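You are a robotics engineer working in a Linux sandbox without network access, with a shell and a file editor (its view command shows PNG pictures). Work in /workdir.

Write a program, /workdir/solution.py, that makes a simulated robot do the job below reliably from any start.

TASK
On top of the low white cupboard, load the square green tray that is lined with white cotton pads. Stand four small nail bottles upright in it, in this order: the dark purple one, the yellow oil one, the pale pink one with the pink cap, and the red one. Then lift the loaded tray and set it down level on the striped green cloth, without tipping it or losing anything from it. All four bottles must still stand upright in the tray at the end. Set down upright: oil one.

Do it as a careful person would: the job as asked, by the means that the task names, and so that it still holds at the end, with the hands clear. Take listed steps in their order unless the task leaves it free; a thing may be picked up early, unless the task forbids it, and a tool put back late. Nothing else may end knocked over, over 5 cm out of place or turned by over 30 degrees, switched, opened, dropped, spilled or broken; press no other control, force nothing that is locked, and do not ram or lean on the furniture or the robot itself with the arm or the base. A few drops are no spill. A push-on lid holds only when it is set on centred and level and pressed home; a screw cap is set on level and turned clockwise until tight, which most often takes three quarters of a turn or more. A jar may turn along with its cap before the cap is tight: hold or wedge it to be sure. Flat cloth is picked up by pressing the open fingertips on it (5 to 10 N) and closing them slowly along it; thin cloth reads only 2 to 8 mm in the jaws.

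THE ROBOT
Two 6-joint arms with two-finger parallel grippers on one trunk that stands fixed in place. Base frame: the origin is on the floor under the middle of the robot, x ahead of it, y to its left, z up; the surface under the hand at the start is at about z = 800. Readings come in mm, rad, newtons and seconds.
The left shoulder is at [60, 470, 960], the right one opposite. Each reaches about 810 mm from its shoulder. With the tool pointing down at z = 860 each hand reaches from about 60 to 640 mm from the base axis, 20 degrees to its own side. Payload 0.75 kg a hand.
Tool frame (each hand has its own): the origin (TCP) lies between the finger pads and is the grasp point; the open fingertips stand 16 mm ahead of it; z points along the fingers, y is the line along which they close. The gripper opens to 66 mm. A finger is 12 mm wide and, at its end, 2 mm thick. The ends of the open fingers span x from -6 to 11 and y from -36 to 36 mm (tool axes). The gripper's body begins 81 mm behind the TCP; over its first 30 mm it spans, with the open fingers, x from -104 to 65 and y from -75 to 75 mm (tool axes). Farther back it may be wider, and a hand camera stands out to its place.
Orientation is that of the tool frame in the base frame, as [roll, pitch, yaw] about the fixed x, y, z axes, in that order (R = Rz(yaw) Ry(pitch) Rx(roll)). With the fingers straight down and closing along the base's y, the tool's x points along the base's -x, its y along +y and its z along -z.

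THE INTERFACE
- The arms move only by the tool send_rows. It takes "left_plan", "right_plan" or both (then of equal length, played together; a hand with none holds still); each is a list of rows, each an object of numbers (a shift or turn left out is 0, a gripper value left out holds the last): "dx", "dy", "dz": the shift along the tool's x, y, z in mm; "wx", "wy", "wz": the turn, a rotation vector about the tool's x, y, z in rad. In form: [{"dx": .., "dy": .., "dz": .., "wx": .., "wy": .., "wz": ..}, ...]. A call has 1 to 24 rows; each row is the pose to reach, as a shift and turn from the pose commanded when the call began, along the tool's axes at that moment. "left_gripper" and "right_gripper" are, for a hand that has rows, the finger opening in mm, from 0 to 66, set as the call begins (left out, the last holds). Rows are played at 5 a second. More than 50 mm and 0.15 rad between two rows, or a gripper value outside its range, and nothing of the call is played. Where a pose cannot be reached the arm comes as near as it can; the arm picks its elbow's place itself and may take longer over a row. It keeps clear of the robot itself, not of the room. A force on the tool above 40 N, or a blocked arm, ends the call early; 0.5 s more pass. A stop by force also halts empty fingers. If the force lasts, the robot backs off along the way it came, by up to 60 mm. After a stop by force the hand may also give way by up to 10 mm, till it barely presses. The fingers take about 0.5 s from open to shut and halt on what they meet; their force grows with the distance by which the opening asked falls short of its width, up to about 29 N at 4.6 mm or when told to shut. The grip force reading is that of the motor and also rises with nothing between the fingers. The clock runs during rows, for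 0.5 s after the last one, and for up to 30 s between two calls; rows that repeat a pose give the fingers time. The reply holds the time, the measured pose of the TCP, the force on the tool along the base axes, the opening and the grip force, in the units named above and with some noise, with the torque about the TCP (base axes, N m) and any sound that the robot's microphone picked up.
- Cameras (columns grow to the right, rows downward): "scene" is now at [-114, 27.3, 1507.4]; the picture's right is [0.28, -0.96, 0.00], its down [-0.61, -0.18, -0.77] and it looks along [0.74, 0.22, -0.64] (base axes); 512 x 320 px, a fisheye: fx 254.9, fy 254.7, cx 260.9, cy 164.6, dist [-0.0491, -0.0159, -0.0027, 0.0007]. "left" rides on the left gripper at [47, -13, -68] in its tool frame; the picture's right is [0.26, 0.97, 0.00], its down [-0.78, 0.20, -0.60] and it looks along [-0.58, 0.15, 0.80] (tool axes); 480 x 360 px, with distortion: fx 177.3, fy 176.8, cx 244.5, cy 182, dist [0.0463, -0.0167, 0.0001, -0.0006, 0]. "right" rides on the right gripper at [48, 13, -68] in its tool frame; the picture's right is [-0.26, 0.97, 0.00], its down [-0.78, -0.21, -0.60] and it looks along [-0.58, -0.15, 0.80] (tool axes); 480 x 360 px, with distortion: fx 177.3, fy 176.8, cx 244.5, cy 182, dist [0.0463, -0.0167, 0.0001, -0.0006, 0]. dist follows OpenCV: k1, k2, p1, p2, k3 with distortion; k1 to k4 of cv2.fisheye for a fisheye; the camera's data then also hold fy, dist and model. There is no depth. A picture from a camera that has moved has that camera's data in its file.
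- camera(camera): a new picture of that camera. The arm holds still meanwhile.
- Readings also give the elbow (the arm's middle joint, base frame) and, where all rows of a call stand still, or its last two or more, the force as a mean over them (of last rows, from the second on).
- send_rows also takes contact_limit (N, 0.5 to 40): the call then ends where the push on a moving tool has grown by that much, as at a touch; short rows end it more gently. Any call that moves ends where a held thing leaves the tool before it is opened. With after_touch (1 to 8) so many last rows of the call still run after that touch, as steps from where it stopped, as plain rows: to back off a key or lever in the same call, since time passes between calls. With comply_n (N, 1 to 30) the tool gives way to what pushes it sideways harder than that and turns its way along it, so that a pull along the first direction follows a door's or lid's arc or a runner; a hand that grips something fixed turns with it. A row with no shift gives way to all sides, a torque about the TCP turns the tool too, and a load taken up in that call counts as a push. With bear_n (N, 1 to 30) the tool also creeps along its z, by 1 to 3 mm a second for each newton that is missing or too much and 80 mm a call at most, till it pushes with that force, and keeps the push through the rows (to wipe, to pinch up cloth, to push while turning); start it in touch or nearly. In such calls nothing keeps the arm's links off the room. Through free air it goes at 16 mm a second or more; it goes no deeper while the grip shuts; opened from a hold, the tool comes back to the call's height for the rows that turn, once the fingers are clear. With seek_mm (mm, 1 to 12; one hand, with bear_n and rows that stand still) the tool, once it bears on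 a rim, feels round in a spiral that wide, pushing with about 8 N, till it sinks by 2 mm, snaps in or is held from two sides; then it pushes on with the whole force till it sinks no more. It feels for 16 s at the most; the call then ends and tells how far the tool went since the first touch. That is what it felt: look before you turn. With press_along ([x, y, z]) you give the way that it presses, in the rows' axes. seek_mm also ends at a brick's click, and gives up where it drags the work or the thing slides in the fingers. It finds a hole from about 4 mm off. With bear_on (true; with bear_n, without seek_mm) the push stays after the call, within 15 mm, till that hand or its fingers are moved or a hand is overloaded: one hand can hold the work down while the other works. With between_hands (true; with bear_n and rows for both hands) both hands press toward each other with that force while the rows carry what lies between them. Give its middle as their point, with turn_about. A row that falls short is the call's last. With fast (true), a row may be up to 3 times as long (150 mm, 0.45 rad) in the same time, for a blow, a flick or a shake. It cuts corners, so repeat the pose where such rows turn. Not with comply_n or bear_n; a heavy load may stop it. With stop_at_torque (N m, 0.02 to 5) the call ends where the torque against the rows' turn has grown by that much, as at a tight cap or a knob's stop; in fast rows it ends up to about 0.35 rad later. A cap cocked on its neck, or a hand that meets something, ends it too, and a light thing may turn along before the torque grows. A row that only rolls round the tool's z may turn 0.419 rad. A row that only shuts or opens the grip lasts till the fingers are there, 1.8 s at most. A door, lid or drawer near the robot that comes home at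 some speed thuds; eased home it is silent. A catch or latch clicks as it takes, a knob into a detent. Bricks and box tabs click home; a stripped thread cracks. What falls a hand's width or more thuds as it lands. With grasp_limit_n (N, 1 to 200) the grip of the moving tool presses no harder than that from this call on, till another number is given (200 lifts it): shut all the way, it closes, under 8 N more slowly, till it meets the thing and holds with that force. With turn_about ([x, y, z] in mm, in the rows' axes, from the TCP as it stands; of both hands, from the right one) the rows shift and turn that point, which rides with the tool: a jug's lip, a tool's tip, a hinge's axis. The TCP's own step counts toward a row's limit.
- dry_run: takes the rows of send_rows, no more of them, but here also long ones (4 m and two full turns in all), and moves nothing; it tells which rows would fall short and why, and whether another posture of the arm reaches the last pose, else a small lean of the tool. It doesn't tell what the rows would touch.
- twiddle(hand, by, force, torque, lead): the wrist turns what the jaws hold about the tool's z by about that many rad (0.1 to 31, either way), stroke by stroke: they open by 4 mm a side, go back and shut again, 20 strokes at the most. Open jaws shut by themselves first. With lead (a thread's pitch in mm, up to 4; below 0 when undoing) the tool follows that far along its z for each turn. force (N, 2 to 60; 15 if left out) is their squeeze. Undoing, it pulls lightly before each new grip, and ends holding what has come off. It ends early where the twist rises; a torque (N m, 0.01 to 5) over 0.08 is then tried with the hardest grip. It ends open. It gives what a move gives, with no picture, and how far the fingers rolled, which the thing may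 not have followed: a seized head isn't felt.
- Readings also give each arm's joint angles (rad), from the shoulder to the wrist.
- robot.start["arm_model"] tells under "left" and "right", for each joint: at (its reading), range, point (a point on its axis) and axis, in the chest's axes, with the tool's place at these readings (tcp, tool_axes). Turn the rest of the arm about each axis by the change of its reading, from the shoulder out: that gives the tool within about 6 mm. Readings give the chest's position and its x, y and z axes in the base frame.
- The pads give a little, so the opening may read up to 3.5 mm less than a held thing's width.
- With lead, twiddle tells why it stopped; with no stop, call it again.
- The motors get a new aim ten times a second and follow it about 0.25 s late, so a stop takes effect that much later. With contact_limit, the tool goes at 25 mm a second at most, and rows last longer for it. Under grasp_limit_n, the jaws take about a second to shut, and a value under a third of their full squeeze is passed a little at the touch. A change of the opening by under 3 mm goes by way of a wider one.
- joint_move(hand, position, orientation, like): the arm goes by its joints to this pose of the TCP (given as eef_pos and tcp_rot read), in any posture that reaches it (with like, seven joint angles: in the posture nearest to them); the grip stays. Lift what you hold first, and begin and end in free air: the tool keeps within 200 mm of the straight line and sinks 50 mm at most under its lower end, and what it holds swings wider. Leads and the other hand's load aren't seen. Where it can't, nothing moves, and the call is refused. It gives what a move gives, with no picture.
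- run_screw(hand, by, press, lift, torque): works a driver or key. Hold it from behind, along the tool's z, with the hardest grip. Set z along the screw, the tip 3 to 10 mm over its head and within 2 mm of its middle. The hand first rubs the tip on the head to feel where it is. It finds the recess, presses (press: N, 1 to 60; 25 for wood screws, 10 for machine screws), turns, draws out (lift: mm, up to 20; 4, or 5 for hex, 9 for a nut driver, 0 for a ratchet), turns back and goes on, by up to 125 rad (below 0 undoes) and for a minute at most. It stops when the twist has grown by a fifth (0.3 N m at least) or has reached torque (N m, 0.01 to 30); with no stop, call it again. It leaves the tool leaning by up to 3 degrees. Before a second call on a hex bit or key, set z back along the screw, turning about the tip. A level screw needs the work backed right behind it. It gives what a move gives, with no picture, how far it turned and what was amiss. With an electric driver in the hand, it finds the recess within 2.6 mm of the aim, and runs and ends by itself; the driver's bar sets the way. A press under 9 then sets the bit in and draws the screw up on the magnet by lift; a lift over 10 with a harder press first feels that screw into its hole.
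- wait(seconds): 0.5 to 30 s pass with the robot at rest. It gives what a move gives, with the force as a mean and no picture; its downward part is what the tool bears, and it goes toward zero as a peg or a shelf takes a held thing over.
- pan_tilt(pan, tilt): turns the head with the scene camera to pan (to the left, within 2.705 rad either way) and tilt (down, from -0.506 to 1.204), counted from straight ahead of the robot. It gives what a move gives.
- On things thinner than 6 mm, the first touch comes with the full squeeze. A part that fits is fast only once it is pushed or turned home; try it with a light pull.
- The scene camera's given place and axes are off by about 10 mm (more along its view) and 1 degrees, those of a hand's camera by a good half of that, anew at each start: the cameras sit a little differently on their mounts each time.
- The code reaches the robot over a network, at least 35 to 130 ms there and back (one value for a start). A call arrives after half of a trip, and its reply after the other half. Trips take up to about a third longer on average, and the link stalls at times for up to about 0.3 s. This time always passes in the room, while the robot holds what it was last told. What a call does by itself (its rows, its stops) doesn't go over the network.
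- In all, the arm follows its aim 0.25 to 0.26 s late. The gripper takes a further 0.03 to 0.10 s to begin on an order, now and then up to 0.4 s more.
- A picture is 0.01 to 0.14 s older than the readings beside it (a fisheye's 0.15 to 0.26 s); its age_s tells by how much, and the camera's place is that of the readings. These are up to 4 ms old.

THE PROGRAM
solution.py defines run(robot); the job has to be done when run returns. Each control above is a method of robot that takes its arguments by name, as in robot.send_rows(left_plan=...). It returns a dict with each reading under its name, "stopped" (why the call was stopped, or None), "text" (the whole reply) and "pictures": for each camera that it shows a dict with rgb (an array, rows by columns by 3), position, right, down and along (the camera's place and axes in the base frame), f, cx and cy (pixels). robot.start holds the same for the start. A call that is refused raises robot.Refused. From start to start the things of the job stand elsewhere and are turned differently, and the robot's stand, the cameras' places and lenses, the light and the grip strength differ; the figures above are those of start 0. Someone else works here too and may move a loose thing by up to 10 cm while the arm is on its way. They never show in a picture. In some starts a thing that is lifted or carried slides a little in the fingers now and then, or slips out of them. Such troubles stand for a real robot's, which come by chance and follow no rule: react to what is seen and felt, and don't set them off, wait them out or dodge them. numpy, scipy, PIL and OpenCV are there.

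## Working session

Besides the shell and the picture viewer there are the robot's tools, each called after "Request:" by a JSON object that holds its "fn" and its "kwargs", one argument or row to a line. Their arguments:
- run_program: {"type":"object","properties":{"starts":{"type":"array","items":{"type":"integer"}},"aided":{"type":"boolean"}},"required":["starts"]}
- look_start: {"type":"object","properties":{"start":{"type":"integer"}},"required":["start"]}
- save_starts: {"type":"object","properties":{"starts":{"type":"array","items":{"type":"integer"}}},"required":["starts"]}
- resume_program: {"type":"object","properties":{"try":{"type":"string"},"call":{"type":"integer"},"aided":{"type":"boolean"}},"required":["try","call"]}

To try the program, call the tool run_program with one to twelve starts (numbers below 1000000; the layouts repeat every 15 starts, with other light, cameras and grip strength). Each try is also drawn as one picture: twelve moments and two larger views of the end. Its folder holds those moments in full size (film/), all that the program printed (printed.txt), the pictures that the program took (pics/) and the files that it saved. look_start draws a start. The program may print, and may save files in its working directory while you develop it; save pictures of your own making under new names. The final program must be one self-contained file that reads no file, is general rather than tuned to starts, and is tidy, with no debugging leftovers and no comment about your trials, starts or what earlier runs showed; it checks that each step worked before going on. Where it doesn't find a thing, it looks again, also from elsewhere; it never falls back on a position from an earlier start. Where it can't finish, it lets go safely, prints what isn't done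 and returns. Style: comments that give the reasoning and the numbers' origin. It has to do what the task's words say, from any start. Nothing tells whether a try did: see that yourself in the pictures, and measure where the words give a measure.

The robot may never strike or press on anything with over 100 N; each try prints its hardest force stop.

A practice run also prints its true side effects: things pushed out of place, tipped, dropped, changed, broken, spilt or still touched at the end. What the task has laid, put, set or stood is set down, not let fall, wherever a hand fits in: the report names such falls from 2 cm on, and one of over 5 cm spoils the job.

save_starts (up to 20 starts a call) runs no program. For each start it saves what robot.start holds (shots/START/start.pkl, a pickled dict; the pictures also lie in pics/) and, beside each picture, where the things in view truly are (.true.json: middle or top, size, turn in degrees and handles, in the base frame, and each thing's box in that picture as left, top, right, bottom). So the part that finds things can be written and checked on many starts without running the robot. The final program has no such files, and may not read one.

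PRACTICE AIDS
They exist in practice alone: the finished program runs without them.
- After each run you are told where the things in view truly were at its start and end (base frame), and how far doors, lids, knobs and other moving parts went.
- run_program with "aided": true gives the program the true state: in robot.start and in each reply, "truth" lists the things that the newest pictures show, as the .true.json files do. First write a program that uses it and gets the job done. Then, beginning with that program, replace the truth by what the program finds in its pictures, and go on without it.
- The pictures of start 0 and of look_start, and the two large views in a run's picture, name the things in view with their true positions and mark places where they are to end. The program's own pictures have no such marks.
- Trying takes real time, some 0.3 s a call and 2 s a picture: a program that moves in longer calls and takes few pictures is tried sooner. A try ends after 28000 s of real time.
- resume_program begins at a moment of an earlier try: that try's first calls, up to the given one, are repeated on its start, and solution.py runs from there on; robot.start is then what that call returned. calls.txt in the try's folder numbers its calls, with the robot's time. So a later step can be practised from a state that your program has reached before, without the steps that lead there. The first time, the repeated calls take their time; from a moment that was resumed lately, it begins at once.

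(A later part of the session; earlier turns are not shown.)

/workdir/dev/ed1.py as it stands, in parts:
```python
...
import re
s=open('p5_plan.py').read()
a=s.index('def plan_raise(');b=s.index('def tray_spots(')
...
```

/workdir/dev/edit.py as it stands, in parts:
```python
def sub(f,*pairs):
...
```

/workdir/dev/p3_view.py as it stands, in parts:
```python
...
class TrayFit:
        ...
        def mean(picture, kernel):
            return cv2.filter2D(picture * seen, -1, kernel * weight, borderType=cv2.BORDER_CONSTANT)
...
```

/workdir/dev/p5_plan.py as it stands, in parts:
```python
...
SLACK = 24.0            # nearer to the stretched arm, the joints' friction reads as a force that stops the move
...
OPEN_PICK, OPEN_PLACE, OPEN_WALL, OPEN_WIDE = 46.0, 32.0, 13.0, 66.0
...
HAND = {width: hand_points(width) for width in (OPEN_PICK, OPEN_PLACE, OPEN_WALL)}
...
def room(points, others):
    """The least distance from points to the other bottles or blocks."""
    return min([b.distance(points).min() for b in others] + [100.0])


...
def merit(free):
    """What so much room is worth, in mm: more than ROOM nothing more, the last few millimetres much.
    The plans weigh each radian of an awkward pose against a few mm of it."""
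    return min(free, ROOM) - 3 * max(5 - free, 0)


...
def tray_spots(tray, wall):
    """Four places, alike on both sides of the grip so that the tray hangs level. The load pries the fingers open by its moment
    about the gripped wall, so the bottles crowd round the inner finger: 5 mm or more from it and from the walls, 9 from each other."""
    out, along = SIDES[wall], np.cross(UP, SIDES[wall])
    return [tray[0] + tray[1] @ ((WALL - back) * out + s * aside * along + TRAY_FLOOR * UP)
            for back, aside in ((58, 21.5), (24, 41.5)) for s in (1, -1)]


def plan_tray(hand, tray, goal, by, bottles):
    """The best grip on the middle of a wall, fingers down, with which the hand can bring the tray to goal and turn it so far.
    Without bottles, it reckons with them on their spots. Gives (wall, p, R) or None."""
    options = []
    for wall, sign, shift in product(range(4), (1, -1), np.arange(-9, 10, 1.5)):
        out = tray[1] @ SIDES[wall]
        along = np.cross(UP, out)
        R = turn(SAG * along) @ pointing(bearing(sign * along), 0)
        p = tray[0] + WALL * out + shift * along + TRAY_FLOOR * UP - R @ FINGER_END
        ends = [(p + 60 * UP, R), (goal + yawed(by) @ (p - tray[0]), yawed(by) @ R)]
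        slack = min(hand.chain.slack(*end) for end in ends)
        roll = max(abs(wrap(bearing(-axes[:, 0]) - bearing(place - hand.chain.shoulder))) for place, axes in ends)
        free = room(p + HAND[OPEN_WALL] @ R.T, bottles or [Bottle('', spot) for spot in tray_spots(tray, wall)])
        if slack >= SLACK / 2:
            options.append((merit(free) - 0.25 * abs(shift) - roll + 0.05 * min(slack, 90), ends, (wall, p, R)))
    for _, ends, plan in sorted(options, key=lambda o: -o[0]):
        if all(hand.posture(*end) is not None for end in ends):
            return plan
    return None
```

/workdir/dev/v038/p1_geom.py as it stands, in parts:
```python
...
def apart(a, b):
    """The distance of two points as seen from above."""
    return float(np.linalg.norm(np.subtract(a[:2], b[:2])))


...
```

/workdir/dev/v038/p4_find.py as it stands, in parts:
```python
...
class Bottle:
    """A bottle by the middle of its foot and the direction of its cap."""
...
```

```bash
cd /workdir/dev; cat p1_geom.py p2_arm.py
```

```text
"""Stands four nail bottles in the green tray, then carries the tray onto the striped cloth.

The right hand does the work, since it reaches the bottles, the tray and the cloth. The left hand is a second eye.

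1. The arms' readings are degrees off, so both hands' cameras and joints are first calibrated on the fingertips and the tray.
2. Each bottle is taken by its cap, with the hand's camera guiding the fingers, is carried low and is stood in the tray.
3. The tray is pinched by one wall, lifted a little and set down on the cloth.

Each step is checked by sight or by the grip. Where one fails, the hand puts down what it holds, all things are sought anew,
a fallen bottle is stood up, and the job goes on from there.

Lengths are in mm and angles in rad. A pose is a place p and a rotation matrix R, in the base frame unless said otherwise.
"""
from contextlib import suppress
from itertools import islice, permutations, product

import cv2
import numpy as np
from scipy.ndimage import gaussian_filter1d, map_coordinates
from scipy.optimize import least_squares
from scipy.spatial.transform import Rotation


# ---------------------------------------------------------------- Geometry

UP = np.array([0.0, 0.0, 1.0])


def unit(v):
    v = np.asarray(v, float)
    return v / (np.linalg.norm(v, axis=-1, keepdims=True) + 1e-12)


def apart(a, b):
    """The distance of two points as seen from above."""
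    return float(np.linalg.norm(np.subtract(a[:2], b[:2])))


def turn(w):
    """The rotation matrix of a rotation vector."""
    return cv2.Rodrigues(np.asarray(w, float).reshape(3))[0]


def turn_of(R):
    """The rotation vector of a rotation matrix."""
    return Rotation.from_matrix(R).as_rotvec()


def yawed(a):
    return turn(a * UP)


def wrap(a, period=2 * np.pi):
    return (a + period / 2) % period - period / 2


def heading(a):
    return np.array([np.cos(a), np.sin(a), 0.0])


def bearing(v):
    return float(np.arctan2(v[1], v[0]))


def pointing(azimuth, lean):
    """Tool axes: fingers down, their tips swung by lean towards azimuth, closing level."""
    return yawed(azimuth) @ turn([0, -lean, 0]) @ np.diag([-1.0, 1.0, -1.0])


def facing(p, target, roll=0.0):
    """Tool axes with which the fingers point from p at target."""
    d = target - p
    return pointing(bearing(d), np.arctan2(np.hypot(d[0], d[1]), -d[2])) @ yawed(roll)


def levelling(a, b):
    """The least turn that takes the direction a to b."""
    w = np.cross(a, b)
    return turn(unit(w) * np.arctan2(np.linalg.norm(w), a @ b))


def eased(length, step):
    """Fractions of a way that start and end gently, at most step apart."""
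    n = int(np.ceil(length / step * np.pi / 2 + 1e-6))
    return (1 - np.cos(np.pi * np.arange(1, n + 1) / n)) / 2


def robust_fit(misses, x, spread, scale):
    """Least squares on misses(x), with x held near 0 by spread. Cauchy's loss lets go of misses well over scale."""
    for _ in range(8):
        r = misses(x)
        J = np.stack([(misses(x + 1e-3 * d) - r) / 1e-3 for d in np.diag(spread)], 1)
        w = 1 / (1 + (r / scale) ** 2)
        step = np.linalg.solve(J.T @ (J * w[:, None]) + np.eye(len(x)), -J.T @ (w * r) - x / spread)
        x = x + step * spread
        if np.abs(J @ step).max() < 0.02:
            break
    return x
from p1_geom import *
#--
# ---------------------------------------------------------------- The arms

JOINTS = [0, 1, 3, 4, 5, 6]     # the third of the seven readings is no joint
MOST_ROWS = 24                  # of one call
# A turn of 1 rad counts as so many mm of way: steps of 30 mm then turn by 0.11 rad, under the 0.15 that a row allows.
TURN_AS_WAY = 280

# A soft joint comes to rest short of its aim: by its sag under the arm's weight, and by its friction against the way it went.
# For each joint, in degrees: the sag, its growth per 100 mm of reach, the friction, and its growth. These are the gaps between
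# aim and reading of the unloaded arm. They are only a first guess, good to LAG_SPREAD; every free move refines them.
LAG = np.radians([[0, 0, 0.1, 0], [-0.7, -0.25, 1.1, 0.12], [0.05, 0, 0.35, 0],
                  [0, 0, 0.2, 0], [-0.15, 0, 0.2, 0], [0, 0, 0.25, 0]])
LAG_SPREAD = np.radians(np.outer([0.05, 0.3, 0.2, 0.15, 0.15, 0.15], [1, 0.4, 0.8, 0.25]))
LAG_NOISE = np.radians(0.22)    # by how much the gap differs from move to move


class Mishap(Exception):
    """A step didn't work; it may be tried again."""


class Chain:
    """An arm's kinematics from robot.start['arm_model']."""

    def __init__(self, model, chest, axes):
        self.at = np.array(model['at'])[JOINTS]
        self.range = np.array(model['range'])[JOINTS]
        self.axes = unit(np.array(model['axis'])[JOINTS] @ axes)
        self.points = np.array(model['point'])[JOINTS] @ axes + chest
        self.tcp = np.array(model['tcp']) @ axes + chest
        self.tool = Rotation.from_matrix((np.array(model['tool_axes']) @ axes).T).as_matrix()
        self.shoulder, elbow, wrist = self.points[[1, 2, 4]]
        self.hand_length = np.linalg.norm(self.tcp - wrist)
        self.full_reach = np.linalg.norm(elbow - self.shoulder) + np.linalg.norm(wrist - elbow)

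    def frames(self, q):
        """The TCP's place and axes, and each joint's axis and point."""
        R, t = np.eye(3), np.zeros(3)
        axes, points = np.empty((6, 3)), np.empty((6, 3))
        for j in range(6):
            axes[j], points[j] = R @ self.axes[j], R @ self.points[j] + t
            R = R @ turn(self.axes[j] * (q[j] - self.at[j]))
            t = points[j] - R @ self.points[j]
        return R @ self.tcp + t, R @ self.tool, axes, points

    def pose(self, q):
        return self.frames(q)[:2]

    def jacobian(self, q):
        p, _, axes, points = self.frames(q)
        return np.vstack([np.cross(axes, p - points).T, axes.T])

    def solve(self, p, R, q):
        """Joint angles near q for this pose, or None. Damped least squares; turns are weighed by the hand's 200 mm."""
        q = np.array(q, float)
        for _ in range(60):
            now, axes_now, axes, points = self.frames(q)
            miss = np.r_[p - now, 200 * turn_of(R @ axes_now.T)]
            if miss @ miss < 1e-4:
                return q
            J = np.vstack([np.cross(axes, now - points).T, 200 * axes.T])
            step = J.T @ np.linalg.solve(J @ J.T + 9 * np.eye(6), miss)
            q = np.clip(q + step * min(1.0, 0.3 / (np.abs(step).max() + 1e-12)), *self.range.T)
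        return None

    def slack(self, p, R):
        """How much farther out the wrist could go at this pose."""
        return self.full_reach - np.linalg.norm(p - self.hand_length * R[:, 2] - self.shoulder)


class Arm:
    """Moves an arm to true poses: it allows for the joints' offsets, and aims ahead by their sag and friction."""

    def __init__(self, robot, side):
        start = robot.start
        self.robot, self.side = robot, side
        self.chain = Chain(start['arm_model'][side], np.array(start['chest position']), np.array(start['chest axes']))
        self.offset = np.zeros(6)       # the joints' true angles less their readings
        self.take(start)
        self.aim = self.q.copy()        # the joint angles last commanded; rows count from their pose
        self.lag, self.lag_doubt = LAG.copy(), LAG_SPREAD[:, :, None] ** 2 * np.eye(4)

    def take(self, reply):
        """Takes the readings. The joint angles are solved from the TCP's pose, which is read more finely than they are."""
        s = self.side
        joints = np.array(reply[s + '_joint angles'])[JOINTS]
        R = Rotation.from_euler('xyz', reply[s + '_tcp_rot']).as_matrix()
        q = self.chain.solve(np.array(reply[s + '_eef_pos'], float), R, joints)
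        self.q = joints if q is None else q
        self.width, self.squeeze = reply[s + '_grip_width'], reply[s + '_finger_force']

    def pose(self):
        return self.chain.pose(self.q + self.offset)

    def play(self, aims, grip=None):
        """One call, with a row for each set of joint angles."""
        p0, R0 = self.chain.pose(self.aim)
        rows = []
        for q in aims:
            p, R = self.chain.pose(q)
            row = np.r_[R0.T @ (p - p0), turn_of(R0.T @ R)]
            rows.append(dict(zip(('dx', 'dy', 'dz', 'wx', 'wy', 'wz'), map(float, row))))
        order = {self.side + '_plan': rows}
        if grip is not None:
            order[self.side + '_gripper'] = float(grip)
        try:
            reply = self.robot.send_rows(**order)
        except self.robot.Refused as refusal:
            raise Mishap('a move of the %s arm was refused: %s' % (self.side, refusal))
        self.take(reply)
        self.aim = self.q.copy() if reply['stopped'] else np.array(aims[-1])
        if reply['stopped']:
            raise Mishap('the %s arm was stopped: %s' % (self.side, reply['stopped']))

    def hold(self, rows, grip):
        """Stands still for so many rows while the fingers move."""
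        self.play([self.aim] * rows, grip)

    def posture(self, p, R):
        """The joint angles for this pose with the wrist bent downward and no joint near its end, or None."""
        if self.chain.slack(p, R) < 8:
            return None
        azimuth = bearing(p - self.chain.hand_length * R[:, 2] - self.chain.shoulder)
        q = self.chain.solve(p, R, [azimuth, 0.3, 1.3, 0, 1.3, wrap(azimuth - bearing(np.cross(R[:, 1], UP)))])
        easy = q is not None and np.abs(q[:, None] - self.chain.range).min() > 0.1 and q[4] > 0.2 and abs(q[3]) < 1.7
        return q if easy else None

    def line(self, p, R, step):
        """Poses on the straight way there, at most step apart."""
        p0, R0 = self.pose()
        w = turn_of(R @ R0.T)
        length = max(np.linalg.norm(p - p0), TURN_AS_WAY * np.linalg.norm(w))
        return [(p0 + (p - p0) * t, turn(w * t) @ R0) for t in eased(length, step)]

    def sweep(self, p, R, step):
        """Poses on the way there with the height changing and all joints turning evenly, which twists none past its end."""
        start, end = self.q + self.offset, self.posture(p, R)
        if end is None:
            raise Mishap('the %s arm cannot reach %s' % (self.side, np.round(p)))
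        rates = np.array([self.chain.jacobian(start + t * (end - start)) @ (end - start) for t in (0, 0.5, 1)])
        length = max(np.linalg.norm(rates[:, :3], axis=1).max(), TURN_AS_WAY * np.linalg.norm(rates[:, 3:], axis=1).max())
        poses, z = [], self.pose()[0][2]
        for t in eased(length, step):
            place, axes = self.chain.pose(start + t * (end - start))
            poses.append((np.r_[place[:2], z + t * (p[2] - z)], axes))
        return poses

    def joints(self, poses):
        """The joints' readings along these true poses."""
        q, path = self.q + self.offset, []
        for p, R in poses:
            q = self.chain.solve(p, R, q)
            if q is None:
                raise Mishap('the %s arm cannot reach %s' % (self.side, np.round(p)))
            path.append(q - self.offset)
        return path

    def lag_terms(self, q, way):
        """What the columns of LAG are multiplied by; reach is counted from 500 mm, the middle of the work."""
        wrist = self.chain.frames(q)[3][4]
        out = np.full(6, (apart(wrist, self.chain.shoulder) - 500) / 100)
        return np.stack([np.ones(6), out, way, way * out], 1)

    def lead(self, q, way):
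        """How far beyond q to aim when the joints come there turning this way (1, -1 or 0 each)."""
        return (self.lag * self.lag_terms(q, way)).sum(1)

    def learn(self, q, way, lag, joints):
        """A Kalman step on the lag of these joints. A surprise counts for a degree at most, as it may be a touch."""
        terms = self.lag_terms(q, way)
        for j in joints:
            gain = self.lag_doubt[j] @ terms[j]
            gain /= terms[j] @ gain + LAG_NOISE ** 2
            self.lag[j] += gain * np.clip(lag[j] - self.lag[j] @ terms[j], -0.015, 0.015)
            self.lag_doubt[j] -= np.outer(gain, terms[j] @ self.lag_doubt[j])

    def follow(self, poses, grip=None, free=True, again=None):
        """Goes through the poses. free: nothing is touched or weighs on the hand, so the move tells of the joints' lag.
        Gives by how much each joint fell short; passed as again, most of that is added to the next try."""
        path = self.joints(poses)
        aims, before, first, way = [], self.q, self.q, np.zeros(6)
        for q in path:
            way = np.where(np.abs(q - before) > np.radians(0.03), np.sign(q - before), way)
            if not aims:        # a first row takes up most of the friction, so that all joints start together
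                aims.append(before + self.lead(before, 0.85 * way))
            aims.append(q + self.lead(q, way))
            before = q
        if again is not None:
            aims[-1] += 0.8 * again * (again * way > 0)
        # Two rows let the arm, 0.25 s late, arrive. The last one drops the lead against friction, or the arm would creep on.
        last = aims[-1]
        aims += [last, last, path[-1] + self.lead(path[-1], 0 * way)]
        for k in range(0, len(aims), MOST_ROWS):
            self.play(aims[k:k + MOST_ROWS], None if k else grip)
        if free:
            self.learn(self.q, way, last - self.q, np.flatnonzero((self.q - first) * way > np.radians(0.15)))
        short = last - self.q - self.lead(self.q, way)
        return short * (short * way > 0)

    def move(self, p, R=None, step=30.0, within=None, grip=None, free=True):
        """Goes straight to p, R, at most step mm a row. With within, it corrects itself till it is that near."""
        R = self.pose()[1] if R is None else R
        short = self.follow(self.line(p, R, step), grip, free)
        for _ in range(3):
            if within is None or np.linalg.norm(self.pose()[0] - p) < within:
                break
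            short = self.follow(self.line(p, R, step), None, free, short)
```

```bash
cd /workdir/dev; python3 - <<'E'
import edit
edit.sub('p5_plan.py',
("""        free = room(p + HAND[OPEN_WALL] @ R.T, bottles or [Bottle('', spot) for spot in tray_spots(tray, wall)])
        if slack >= SLACK / 2:
            options.append((merit(free) - 0.25 * abs(shift) - roll + 0.05 * min(slack, 90), ends, (wall, p, R)))
""",
"""        load = bottles or [Bottle('', spot) for spot in tray_spots(tray, wall)]
        free, lever = room(p + HAND[OPEN_WALL] @ R.T, load), apart(p, np.mean([b.foot for b in load], 0))
        if slack >= SLACK / 2:
            cost = 0.4 * lever + 0.25 * abs(shift) + roll - 0.05 * min(slack, 90)
            options.append((merit(free) - cost, ends, (wall, p, R)))
"""),
('''    """Four places, alike on both sides of the grip so that the tray hangs level. The load pries the fingers open by its moment
    about the gripped wall, so the bottles crowd round the inner finger: 5 mm or more from it and from the walls, 9 from each other."""
''',
'''    """Four places, alike on both sides of the grip so that the tray hangs level. The load pries the fingers open
    by its moment about the gripped wall, so the bottles crowd round the inner finger: 5 mm or more from it
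    and from the walls, and 9 mm from each other."""
'''))
E
cat p3_view.py
```

```text
from p2_arm import *
#--
# ---------------------------------------------------------------- The hands' cameras

# A finger in the tool frame, with y counted from its inner face, as measured in the hand camera's pictures:
# the corners of its outline round the tip, and its sections at six heights.
FINGER = np.array([[15.6, 16.2, -15.0], [10.4, 0.0, 16.0], [0.0, 0.0, 16.0], [-14.5, 3.9, -25.0]])
FINGER_SECTIONS = [(16, (0, 10.4), (0, 2)), (-15, (-12, 16.5), (3, 17.5)), (-27, (-18, 18), (4, 22)),
                   (-42, (-26, 27), (5, 27)), (-55, (-25, 27), (6, 30)), (-70, (-21, 21), (7, 29))]
FINGER_HULL = np.array([[[x, y, z] for x in xs for y in ys] for z, xs, ys in FINGER_SECTIONS], float)
FINGER_END = np.array([5.2, 0.0, 16.0])     # the middle between the fingers' ends
# A hand camera is given as off by a good half of 10 mm and 1 degree.
MOUNT_SPREAD = np.array([7.0, 7.0, 7.0, 0.01, 0.01, 0.01])
# The hand is given as off by 2 to 6 degrees; this shares them out over the joints. The forearm's roll has the most play.
OFFSET_SPREAD = np.radians([1.5, 1.0, 1.0, 3.0, 1.2, 1.5])


def sample(image, uv):
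    if image.ndim == 3:
        return np.stack([sample(image[..., k], uv) for k in range(3)], -1)
    return map_coordinates(image, [uv[..., 1], uv[..., 0]], order=1, mode='nearest')


def normals(uv, ahead):
    """Unit vectors across the picture's lines from uv to ahead."""
    t = unit(ahead - uv)
    return np.stack([t[..., 1], -t[..., 0]], -1)


def fingers(points, width):
    """Points of one finger, placed on both at this opening."""
    one = points + [0, width / 2, 0]
    return one, one * [1, -1, 1]


def camera_axes(picture):
    return Rotation.from_matrix(np.c_[picture['right'], picture['down'], picture['along']]).as_matrix()


def balanced(rgb):
    """The picture scaled so that white is 1, 1, 1. The commonest tint of its brightest third is taken for the cupboard's."""
    soft = cv2.GaussianBlur(rgb, (0, 0), 2)[::3, ::3].reshape(-1, 3)
    light = soft.mean(1)
    bright = light >= np.percentile(light, 65)
    tint = soft[bright] / (light[bright, None] + 1e-3)
    white = np.median(tint, 0)
    for _ in range(3):
        near = np.linalg.norm(tint - white, axis=1) < 0.05
        white = np.median(tint[near], 0) if near.sum() > 20 else white
    return (rgb / (white * np.median(light[bright]) + 1e-3)).astype(np.float32)


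class View:
    """A picture from a hand's camera, with the place from which it was truly taken."""

    def __init__(self, picture, hand):
        self.picture, self.hand, self.q, self.width = picture, hand, hand.q.copy(), hand.width
        self.rgb = balanced(picture['rgb'].astype(np.float32))
        self.size = np.array(self.rgb.shape[1::-1])
        self.light = cv2.GaussianBlur(self.rgb.mean(2), (0, 0), 0.7)
        # How much each pixel is like a cap, from 0 to 1. Black: dark in red, but not the tray's dark green.
        # Pink: a little redder than green, but neither brown (lacking blue) nor the polish's red (lacking green).
        r, g, b = np.moveaxis(cv2.GaussianBlur(self.rgb, (0, 0), 0.6), -1, 0)
        self.black = np.clip(1 - np.maximum(r, 2 * g - r) / 0.7, 0, 1)
        self.pink = np.clip(np.minimum(r - g, 0.28 + 2 * (b - g)) / (r + g + 0.2), 0, 0.2) / 0.16 \
            * np.clip(4 * g / (r + 0.01) - 1, 0, 1)
        # The arm may have crept since its last readings; the camera's given place tells the joint angles of the moment.
        R = camera_axes(picture) @ hand.mount_R.T
        q = hand.chain.solve(np.array(picture['position']) - R @ hand.mount_p, R, hand.q)
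        if q is not None:
            self.q = q
        self.update()

    def update(self):
        """Takes the camera's place, and the part of the picture that the fingers leave free, from the calibration."""
        self.place, self.axes = self.hand.camera(self.q)
        free = np.ones(self.light.shape, np.uint8)
        for finger in fingers(FINGER_HULL, self.width):
            uv = np.clip(self.tool_pixels(finger), -3000, 3000).astype(np.int32)
            for k in range(len(uv) - 1):
                cv2.fillConvexPoly(free, cv2.convexHull(uv[k:k + 2].reshape(-1, 2)), 0)
        self.free = cv2.erode(free, np.ones((5, 5), np.uint8))

    def lens(self, points):
        """Pixels of points given in the camera's axes."""
        c, d = self.picture, self.picture['dist']
        x, y = np.moveaxis(points[..., :2] / np.maximum(points[..., 2:], 1.0), -1, 0)
        r2 = np.minimum(x * x + y * y, 3.2)     # the picture's corners; beyond them the polynomial folds back
        k = 1 + r2 * (d[0] + r2 * (d[1] + r2 * d[4]))
        u = x * k + 2 * d[2] * x * y + d[3] * (r2 + 2 * x * x)
        v = y * k + 2 * d[3] * x * y + d[2] * (r2 + 2 * y * y)
        return np.stack([c['f'] * u + c['cx'], c['fy'] * v + c['cy']], -1)

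    def pixels(self, points):
        return self.lens((points - self.place) @ self.axes)

    def tool_pixels(self, points, mount=None):
        """Pixels of points given in the tool frame."""
        p, R = self.hand.camera_on_tool(mount)
        return self.lens((points - p) @ R)

    def shows(self, uv):
        """Which pixels lie in the picture and off the fingers."""
        inside = ((uv > 2) & (uv < self.size - 3)).all(-1)
        i = np.clip(np.round(uv), 0, self.size - 1).astype(int)
        return inside & (self.free[i[..., 1], i[..., 0]] > 0)

    def behind(self, points, bottles):
        """Which points the bottles hide."""
        sight = points[:, None] + np.arange(3, 150, 5.0)[:, None] * unit(self.place - points)[:, None]
        return np.any([b.distance(sight).min(1) < 3 for b in bottles] + [np.zeros(len(points), bool)], 0)

    def teal(self, ground):
        """Green less red, and 0 on a ground with this much green over red, whether that is lit or shaded."""
        return cv2.GaussianBlur(self.rgb[..., 1] - ground * self.rgb[..., 0], (0, 0), 0.6)


def find_edges(image, uv, normal, span, rate):
    """Seeks, within span pixels along each normal, the best place where the image falls.
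    rate(before, fall, after) scores the places. Gives the pixels found and their scores."""
    s = np.arange(-span - 3, span + 3.01, 0.25)
    along = normal[:, ::-1] * [1, -1]
    line = uv[:, None] + s[:, None] * normal[:, None]
    profile = np.mean([sample(image, line + k * along[:, None]) for k in (-1, 0, 1)], 0)
    fall = -4 * gaussian_filter1d(profile, 2, axis=1, order=1)
    peak = (np.abs(s) <= span) & (fall >= np.roll(fall, 1, 1)) & (fall >= np.roll(fall, -1, 1))
    score = np.where(peak, rate(np.roll(profile, 10, 1), fall, np.roll(profile, -10, 1)), -1)
    row, i = np.arange(len(uv)), np.clip(score.argmax(1), 1, len(s) - 2)
    a, b, c = fall[row, i - 1], fall[row, i], fall[row, i + 1]
    at = s[i] + 0.25 * np.clip((a - c) / (2 * (a - 2 * b + c) - 1e-9), -1, 1)      # the top of a parabola
    return uv + at[:, None] * normal, score[row, i]


class Hand(Arm):
    """An arm with its camera."""

    def __init__(self, robot, side):
        super().__init__(robot, side)
        picture, (p, R) = robot.start['pictures'][side], self.pose()
        self.mount_p, self.mount_R = (picture['position'] - p) @ R, R.T @ camera_axes(picture)
        self.mount = np.zeros(6)        # the camera's true shift and turn from its given place on the tool
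        self.mount_seen = None          # what the fingers' outline says of that, and its weight

    def camera_on_tool(self, mount=None):
        mount = self.mount if mount is None else mount
        return self.mount_p + mount[:3], turn(mount[3:]) @ self.mount_R

    def camera(self, q, offset=None, mount=None):
        p, R = self.chain.pose(q + (self.offset if offset is None else offset))
        place, axes = self.camera_on_tool(mount)
        return p + R @ place, R @ axes

    def look(self):
        return View(self.robot.camera(camera=self.side)['pictures'][self.side], self)


def finger_outline(width):
    """Points on both fingers' outlines (tool frame), and the outline's direction at each."""
    points, tangents = [], []
    for sign, ends in zip((1, -1), fingers(FINGER, width)):
        for k, part in enumerate((np.linspace(0.1, 0.9, 14), np.linspace(0.3, 0.7, 5), np.linspace(0.1, 0.9, 14))):
            points.append(ends[k] + part[:, None] * (ends[k + 1] - ends[k]))
            tangents.append(np.tile(sign * unit(ends[k + 1] - ends[k]), (len(part), 1)))
    return np.vstack(points), np.vstack(tangents)


def fit_mount(hand, views):
    """Finds where the camera truly sits from the outline of the black fingertips. True if it did."""
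    def outward(view, points, tangents, mount):
        uv = view.tool_pixels(points, mount)
        return uv, -normals(uv, view.tool_pixels(points + 0.1 * tangents, mount))

    # First roughly: of all shifts within three times the spread, the one with dark inside the outline and light outside.
    shifts = np.stack(np.meshgrid(*[np.arange(-21, 22, 2.0)] * 3), -1).reshape(-1, 1, 3)
    score = 0
    for view in views:
        points, tangents = (a[::2] for a in finger_outline(view.width))
        _, normal = outward(view, points, tangents, np.zeros(6))
        uv = view.tool_pixels(points - shifts, np.zeros(6))
        image = np.minimum(cv2.GaussianBlur(view.light, (0, 0), 2), 0.6)
        score = score + (sample(image, uv + 3 * normal) - sample(image, uv - 3 * normal)).sum(1)
    mount = np.r_[shifts[score.argmax(), 0], 0, 0, 0]
    for span in (8, 4, 2):
        found = []
        for view in views:
            points, tangents = finger_outline(view.width)
            uv, normal = outward(view, points, tangents, mount)
            uv, score = find_edges(-view.light, uv, normal, span, lambda a, fall, b: fall * (a > -0.4))
            ok = score > 0.05
            found.append((view, points[ok], uv[ok], normal[ok]))

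        def misses(x):
            return np.concatenate([((v.tool_pixels(p, x) - uv) * n).sum(1) for v, p, uv, n in found] + [0.5 * x / MOUNT_SPREAD])
        fit = least_squares(misses, mount, loss='soft_l1', f_scale=0.4, x_scale=MOUNT_SPREAD)
        mount = fit.x
    if (np.abs(fit.fun[:-6]) < 0.8).sum() < 0.6 * len(views) * len(finger_outline(0)[0]):
        return False
    hand.mount = mount
    # The errors are alike all along an edge, so each counts as a whole pixel, though they scatter by a tenth.
    hand.mount_seen = mount, np.linalg.cholesky(fit.jac.T @ fit.jac).T
    return True


# ---------------------------------------------------------------- The tray and the cloth

# The tray is 130 x 130 x 12 mm, with walls 3 mm thick and its padded floor 2 mm up. Its pose is that of its underside's middle.
TRAY_HALF, TRAY_HIGH, TRAY_FLOOR = 65.0, 12.0, 2.0
WALL = TRAY_HALF - 1.5          # from the tray's middle to a wall's
SIDES = np.array([[1.0, 0, 0], [0, 1.0, 0], [-1.0, 0, 0], [0, -1.0, 0]])
# The cloth is 200 x 200 x 5 mm, and between its stripes a fifth greener than red.
CLOTH_HALF, CLOTH_HIGH, CLOTH_GREEN = 100.0, 5.0, 1.2
# Things are sought all over the level that the right hand reaches, on a grid of 3 mm: about a pixel from afar.
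MAP_STEP = 3.0
MAP_X, MAP_Y = np.arange(150, 760, MAP_STEP), np.arange(-600, 400, MAP_STEP)


def corners(tray):
    return [tray[0] + TRAY_HALF * tray[1] @ (n + np.cross(UP, n)) for n in SIDES]


def off_middle(points, square):
    """How far the points are from the middle of the tray or cloth, along the farther of its two axes."""
    return np.abs((points - square[0]) @ square[1])[..., :2].max(-1)


def tray_outline(eye):
    """Points on the tray's outline (tray frame), and their walls: a wall's foot where its outer face shows, else its top."""
    s = np.linspace(-60, 60, 40)[:, None]
    points = [TRAY_HALF * n + s * np.cross(UP, n) + UP * (0 if eye @ n > TRAY_HALF else TRAY_HIGH) for n in SIDES]
    return np.vstack(points), np.repeat(np.arange(4), len(s))


class TrayFit:
    """The tray's pose, fitted from p, R to its green outline in the views.
    spans: how many pixels each round seeks the edges; spread: how far the tray may be shifted and turned;
    ground: green over red of what lies round it. good: edges were found both ways; sure: on three walls or more."""

    def __init__(self, views, p, R, spans=(8, 4, 2.5), spread=(20, 20, 2, 0.01, 0.01, 0.1), ground=1.0, bottles=()):
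        self.p, self.R, self.good, self.sure = p, R, False, False
        x = np.zeros(6)

        def misses(x):
            return np.concatenate([((v.pixels(p + x[:3] + points @ (turn(x[3:]) @ R).T) - uv) * n).sum(1)
                                   for v, points, uv, n in self.edges])
        for span in spans:
            self.edges, walls, expected = [], [], 0
            for view in views:
                points, wall = tray_outline(self.R.T @ (view.place - self.p))
                world = self.p + points @ self.R.T
                uv = view.pixels(world)
                normal = normals(uv, view.pixels(world + np.cross(UP, SIDES[wall]) @ self.R.T))
                normal *= np.sign(((view.pixels(world + SIDES[wall] @ self.R.T) - uv) * normal).sum(1))[:, None]
                # The robot is black: where the picture is, the other arm hides the tray.
                shown = view.shows(uv) & ~view.behind(world, bottles) & (sample(view.light, uv + 3 * normal) > 0.2)
                uv, score = find_edges(view.teal(ground), uv, normal, span, lambda a, fall, b: fall - 0.3 * np.abs(b))
                ok = shown & (score > 0.012) & view.shows(uv) & (sample(view.light, uv + 3 * normal) > 0.2)
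                self.edges.append((view, points[ok], uv[ok], normal[ok]))
                walls, expected = np.r_[walls, wall[ok]], expected + shown.sum()
            if len(walls) < 12:
                return
            x = robust_fit(misses, x, np.array(spread, float), span / 6)
            self.p, self.R = p + x[:3], turn(x[3:]) @ R
        close = np.abs(misses(x)) < 1.0
        parts = np.split(close, np.cumsum([len(e[1]) for e in self.edges]))
        self.edges = [(e[0], *(a[ok] for a in e[1:])) for e, ok in zip(self.edges, parts)]
        counts = np.bincount(walls[close].astype(int), minlength=4)
        self.good = min(counts[::2].sum(), counts[1::2].sum()) >= 10 and close.sum() >= 0.5 * expected
        self.sure = self.good and np.sort(counts)[1] >= 8 and close.sum() >= 0.6 * expected


def level_grid(xs, ys, z):
    return np.stack(np.meshgrid(xs, ys, [z], indexing='ij'), -1)[:, :, 0]


def from_above(views, z, value):
    """Maps value(rgb) on the level z; near and steep views count most. Gives the map and where any view shows it."""
    grid, total, weight = level_grid(MAP_X, MAP_Y, z), 0, 0
    for view in views:
        uv = view.pixels(grid).astype(np.float32)
        rgb = cv2.remap(cv2.GaussianBlur(view.rgb, (0, 0), 0.8), uv[..., 0], uv[..., 1], cv2.INTER_LINEAR)
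        away = np.linalg.norm(grid - view.place, axis=-1)
        w = view.shows(uv) * (view.place[2] - z) / away ** 3 * (away < 6 * (view.place[2] - z))
        total, weight = total + w * value(rgb), weight + w
    return (total / (weight + 1e-12)).astype(np.float32), (weight > 0).astype(np.float32)


def tealness(rgb):
    """How much greener than red, up to the tray's 0.2; nothing where blue is lacking too, as in leaf green."""
    r, g, b = np.moveaxis(rgb, -1, 0)
    return np.clip(np.minimum(g - r, 1.5 * (b - r)) / (g + r + 0.15), 0, 0.2)


def match(image, seen, pattern, half, least_seen, allowed=True):
    """Finds a square pattern(u, v) -> (value, weight) in a map, by correlation over the part that is seen,
    with its middle where allowed. Gives the correlation, the place and the turn."""
    steps = int(half * 1.42 / MAP_STEP)
    x, y = np.meshgrid(*[np.arange(-steps, steps + 1) * MAP_STEP] * 2, indexing='ij')
    best = -1, None, None
    for a in np.radians(np.arange(0, 90, 5)):
        u, v = np.abs(x * np.cos(a) + y * np.sin(a)), np.abs(y * np.cos(a) - x * np.sin(a))
        value, weight = map(np.float32, pattern(u, v))
        weight /= weight.sum()

        def mean(picture, kernel):
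            return cv2.filter2D(picture * seen, -1, kernel * weight, borderType=cv2.BORDER_CONSTANT)
        n = np.maximum(mean(1, 1), 1e-3)
        mi, mv = mean(image, 1) / n, mean(1, value) / n
        spread = (np.maximum(mean(image * image, 1) / n - mi * mi, 0) + 1e-4) \
            * (np.maximum(mean(1, value * value) / n - mv * mv, 0) + 1e-3)
        score = (mean(image, value) / n - mi * mv) / np.sqrt(spread) * n ** 0.3 * (n > least_seen) * allowed
        i, j = np.unravel_index(score.argmax(), score.shape)
        if score[i, j] > best[0]:
            best = score[i, j], np.array([MAP_X[i], MAP_Y[j], 0]), a
    return best


def tray_pattern(u, v):
    """A green frame and cross round four white pads of 50 mm, on a ground that isn't green. The pads lie a few mm askew."""
    far, near = np.maximum(u, v), np.minimum(u, v)
    return (far < 67) & ((far > 55) | (near < 5)), (far < 78) & ~((near > 4) & (near < 11) & (far < 55))


def seek_tray(views, table):
    """The tray's rough pose, or None. Bottles in it spoil the pattern, so a weak match will do; TrayFit has the last word."""
    score, p, a = match(*from_above(views, table + TRAY_HIGH / 2, tealness), tray_pattern, 78, 0.3)
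    return (p + table * UP, yawed(a)) if score > 0.35 else None


def cloth_pattern(u, v):
    """A greenish square on a ground that isn't; only its border counts, as the tray may stand on it."""
    far = np.maximum(u, v)
    return far < CLOTH_HALF, (far > CLOTH_HALF - 45) & (far < CLOTH_HALF + 15)


def seek_cloth(views, table, tray, was):
    """The cloth's pose, or None. Its stripes are made to count no more than the pale green between them.
    If it was seen before, it can have been moved by 100 mm since, and is sought a little farther than that."""
    image, seen = from_above(views, table + 3, lambda rgb: np.minimum(tealness(rgb), 0.05) * 4)
    grid = level_grid(MAP_X, MAP_Y, table)
    seen *= off_middle(grid, tray) > TRAY_HALF + 6
    score, p, a = match(image, seen, cloth_pattern, CLOTH_HALF + 15, 0.4, was is None or off_middle(grid, was) < 130)
    return (p + table * UP, yawed(a)) if score > 0.5 else None


def calibrate(hands, fits, table):
    """Finds the joints' offsets and the cameras' mounts under which the tray lies still and level in all the fits.
    Gives the tray's pose, and for each fit its edges' mean miss in pixels."""
    start = [np.r_[h.offset, h.mount] for h in hands] + [fits[-1].p[:2], [table, bearing(fits[-1].R[:, 0])]]
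    scale = np.r_[np.tile(np.r_[OFFSET_SPREAD, MOUNT_SPREAD], len(hands)), 5, 5, 5, 0.02]

    def misses(x):
        out = []
        for fit in fits:
            view, points, uv, normal = fit.edges[0]
            k = 12 * hands.index(view.hand)
            place, axes = view.hand.camera(view.q, x[k:k + 6], x[k + 6:k + 12])
            R = yawed(x[-1] + np.round((bearing(fit.R[:, 0]) - x[-1]) / (np.pi / 2)) * np.pi / 2)
            seen = view.lens((points[::3] @ R.T + x[-4:-1] - place) @ axes)
            out.append(((seen - uv[::3]) * normal[::3]).sum(1))
        for hand, own in zip(hands, x[:-4].reshape(-1, 12)):
            out += [own[:6] / OFFSET_SPREAD, hand.mount_seen[1] @ (own[6:] - hand.mount_seen[0])]
        return np.concatenate(out + [[(x[-2] - table) / 4]])       # the cupboard's height is known to some 4 mm
    best = least_squares(misses, np.concatenate(start), x_scale=scale, loss='soft_l1', f_scale=2.0, max_nfev=20)
    for hand, own in zip(hands, best.x[:-4].reshape(-1, 12)):
        hand.offset, hand.mount = own[:6], own[6:]
    ends = np.cumsum([len(f.edges[0][1][::3]) for f in fits])
    return (best.x[-4:-1], yawed(best.x[-1])), [np.abs(part).mean() for part in np.split(best.fun, ends)[:-1]]


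class Pinch:
    """The tray as the fingers hold it by a wall. The camera rides with them, so the green cross on the tray's floor
    stays where it is in its pictures unless the tray moves in the fingers."""

    def __init__(self, view, tray, bottles):
        p, R = view.hand.pose()
        self.p, self.R = (tray[0] - p) @ R, R.T @ tray[1]
        self.width, self.squeeze = view.hand.width, view.hand.squeeze
        s = np.arange(-57, 58, 2.0)
        floor = tray[0] + level_grid(s, s, TRAY_FLOOR).reshape(-1, 3) @ tray[1].T
        self.floor = (floor[view.shows(view.pixels(floor)) & ~view.behind(floor, bottles)] - p) @ R
        self.patterns = [self.pattern(view, image, np.zeros(6)) for image in self.images(view)]

    @staticmethod
    def images(view):
        """Green against red, as the camera gives them, blurred without the fingers; the coarsest blur spans 10 degrees of sag."""
        r, g, _ = np.moveaxis(cv2.GaussianBlur(view.picture['rgb'].astype(np.float32), (0, 0), 1.5), -1, 0)
        green, free = np.clip((g - r) / (g + r + 10), -0.08, 0.2), view.free.astype(np.float32)
        return [cv2.GaussianBlur(green * free, (0, 0), k) / (cv2.GaussianBlur(free, (0, 0), k) + 1e-3) for k in (12, 6, 3)]

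    def pattern(self, view, image, x):
        """The floor's green, with the tray shifted and turned by x about the fingers' end."""
        green = sample(image, view.tool_pixels(FINGER_END + x[:3] + (self.floor - FINGER_END) @ turn(x[3:]).T))
        return (green - green.mean()) / (green.std() + 1e-6)

    def sag(self, view):
        """How far the tray has turned about its wall since the fingers shut; that is the way its weight pulls."""
        x, spread = np.zeros(6), np.array([1, 0.2, 1, 0.1, 0.003, 0.003])
        for image, pattern in zip(self.images(view), self.patterns):
            x = robust_fit(lambda x: self.pattern(view, image, x) - pattern, x, spread, 0.5)
        return abs(x[3])
```

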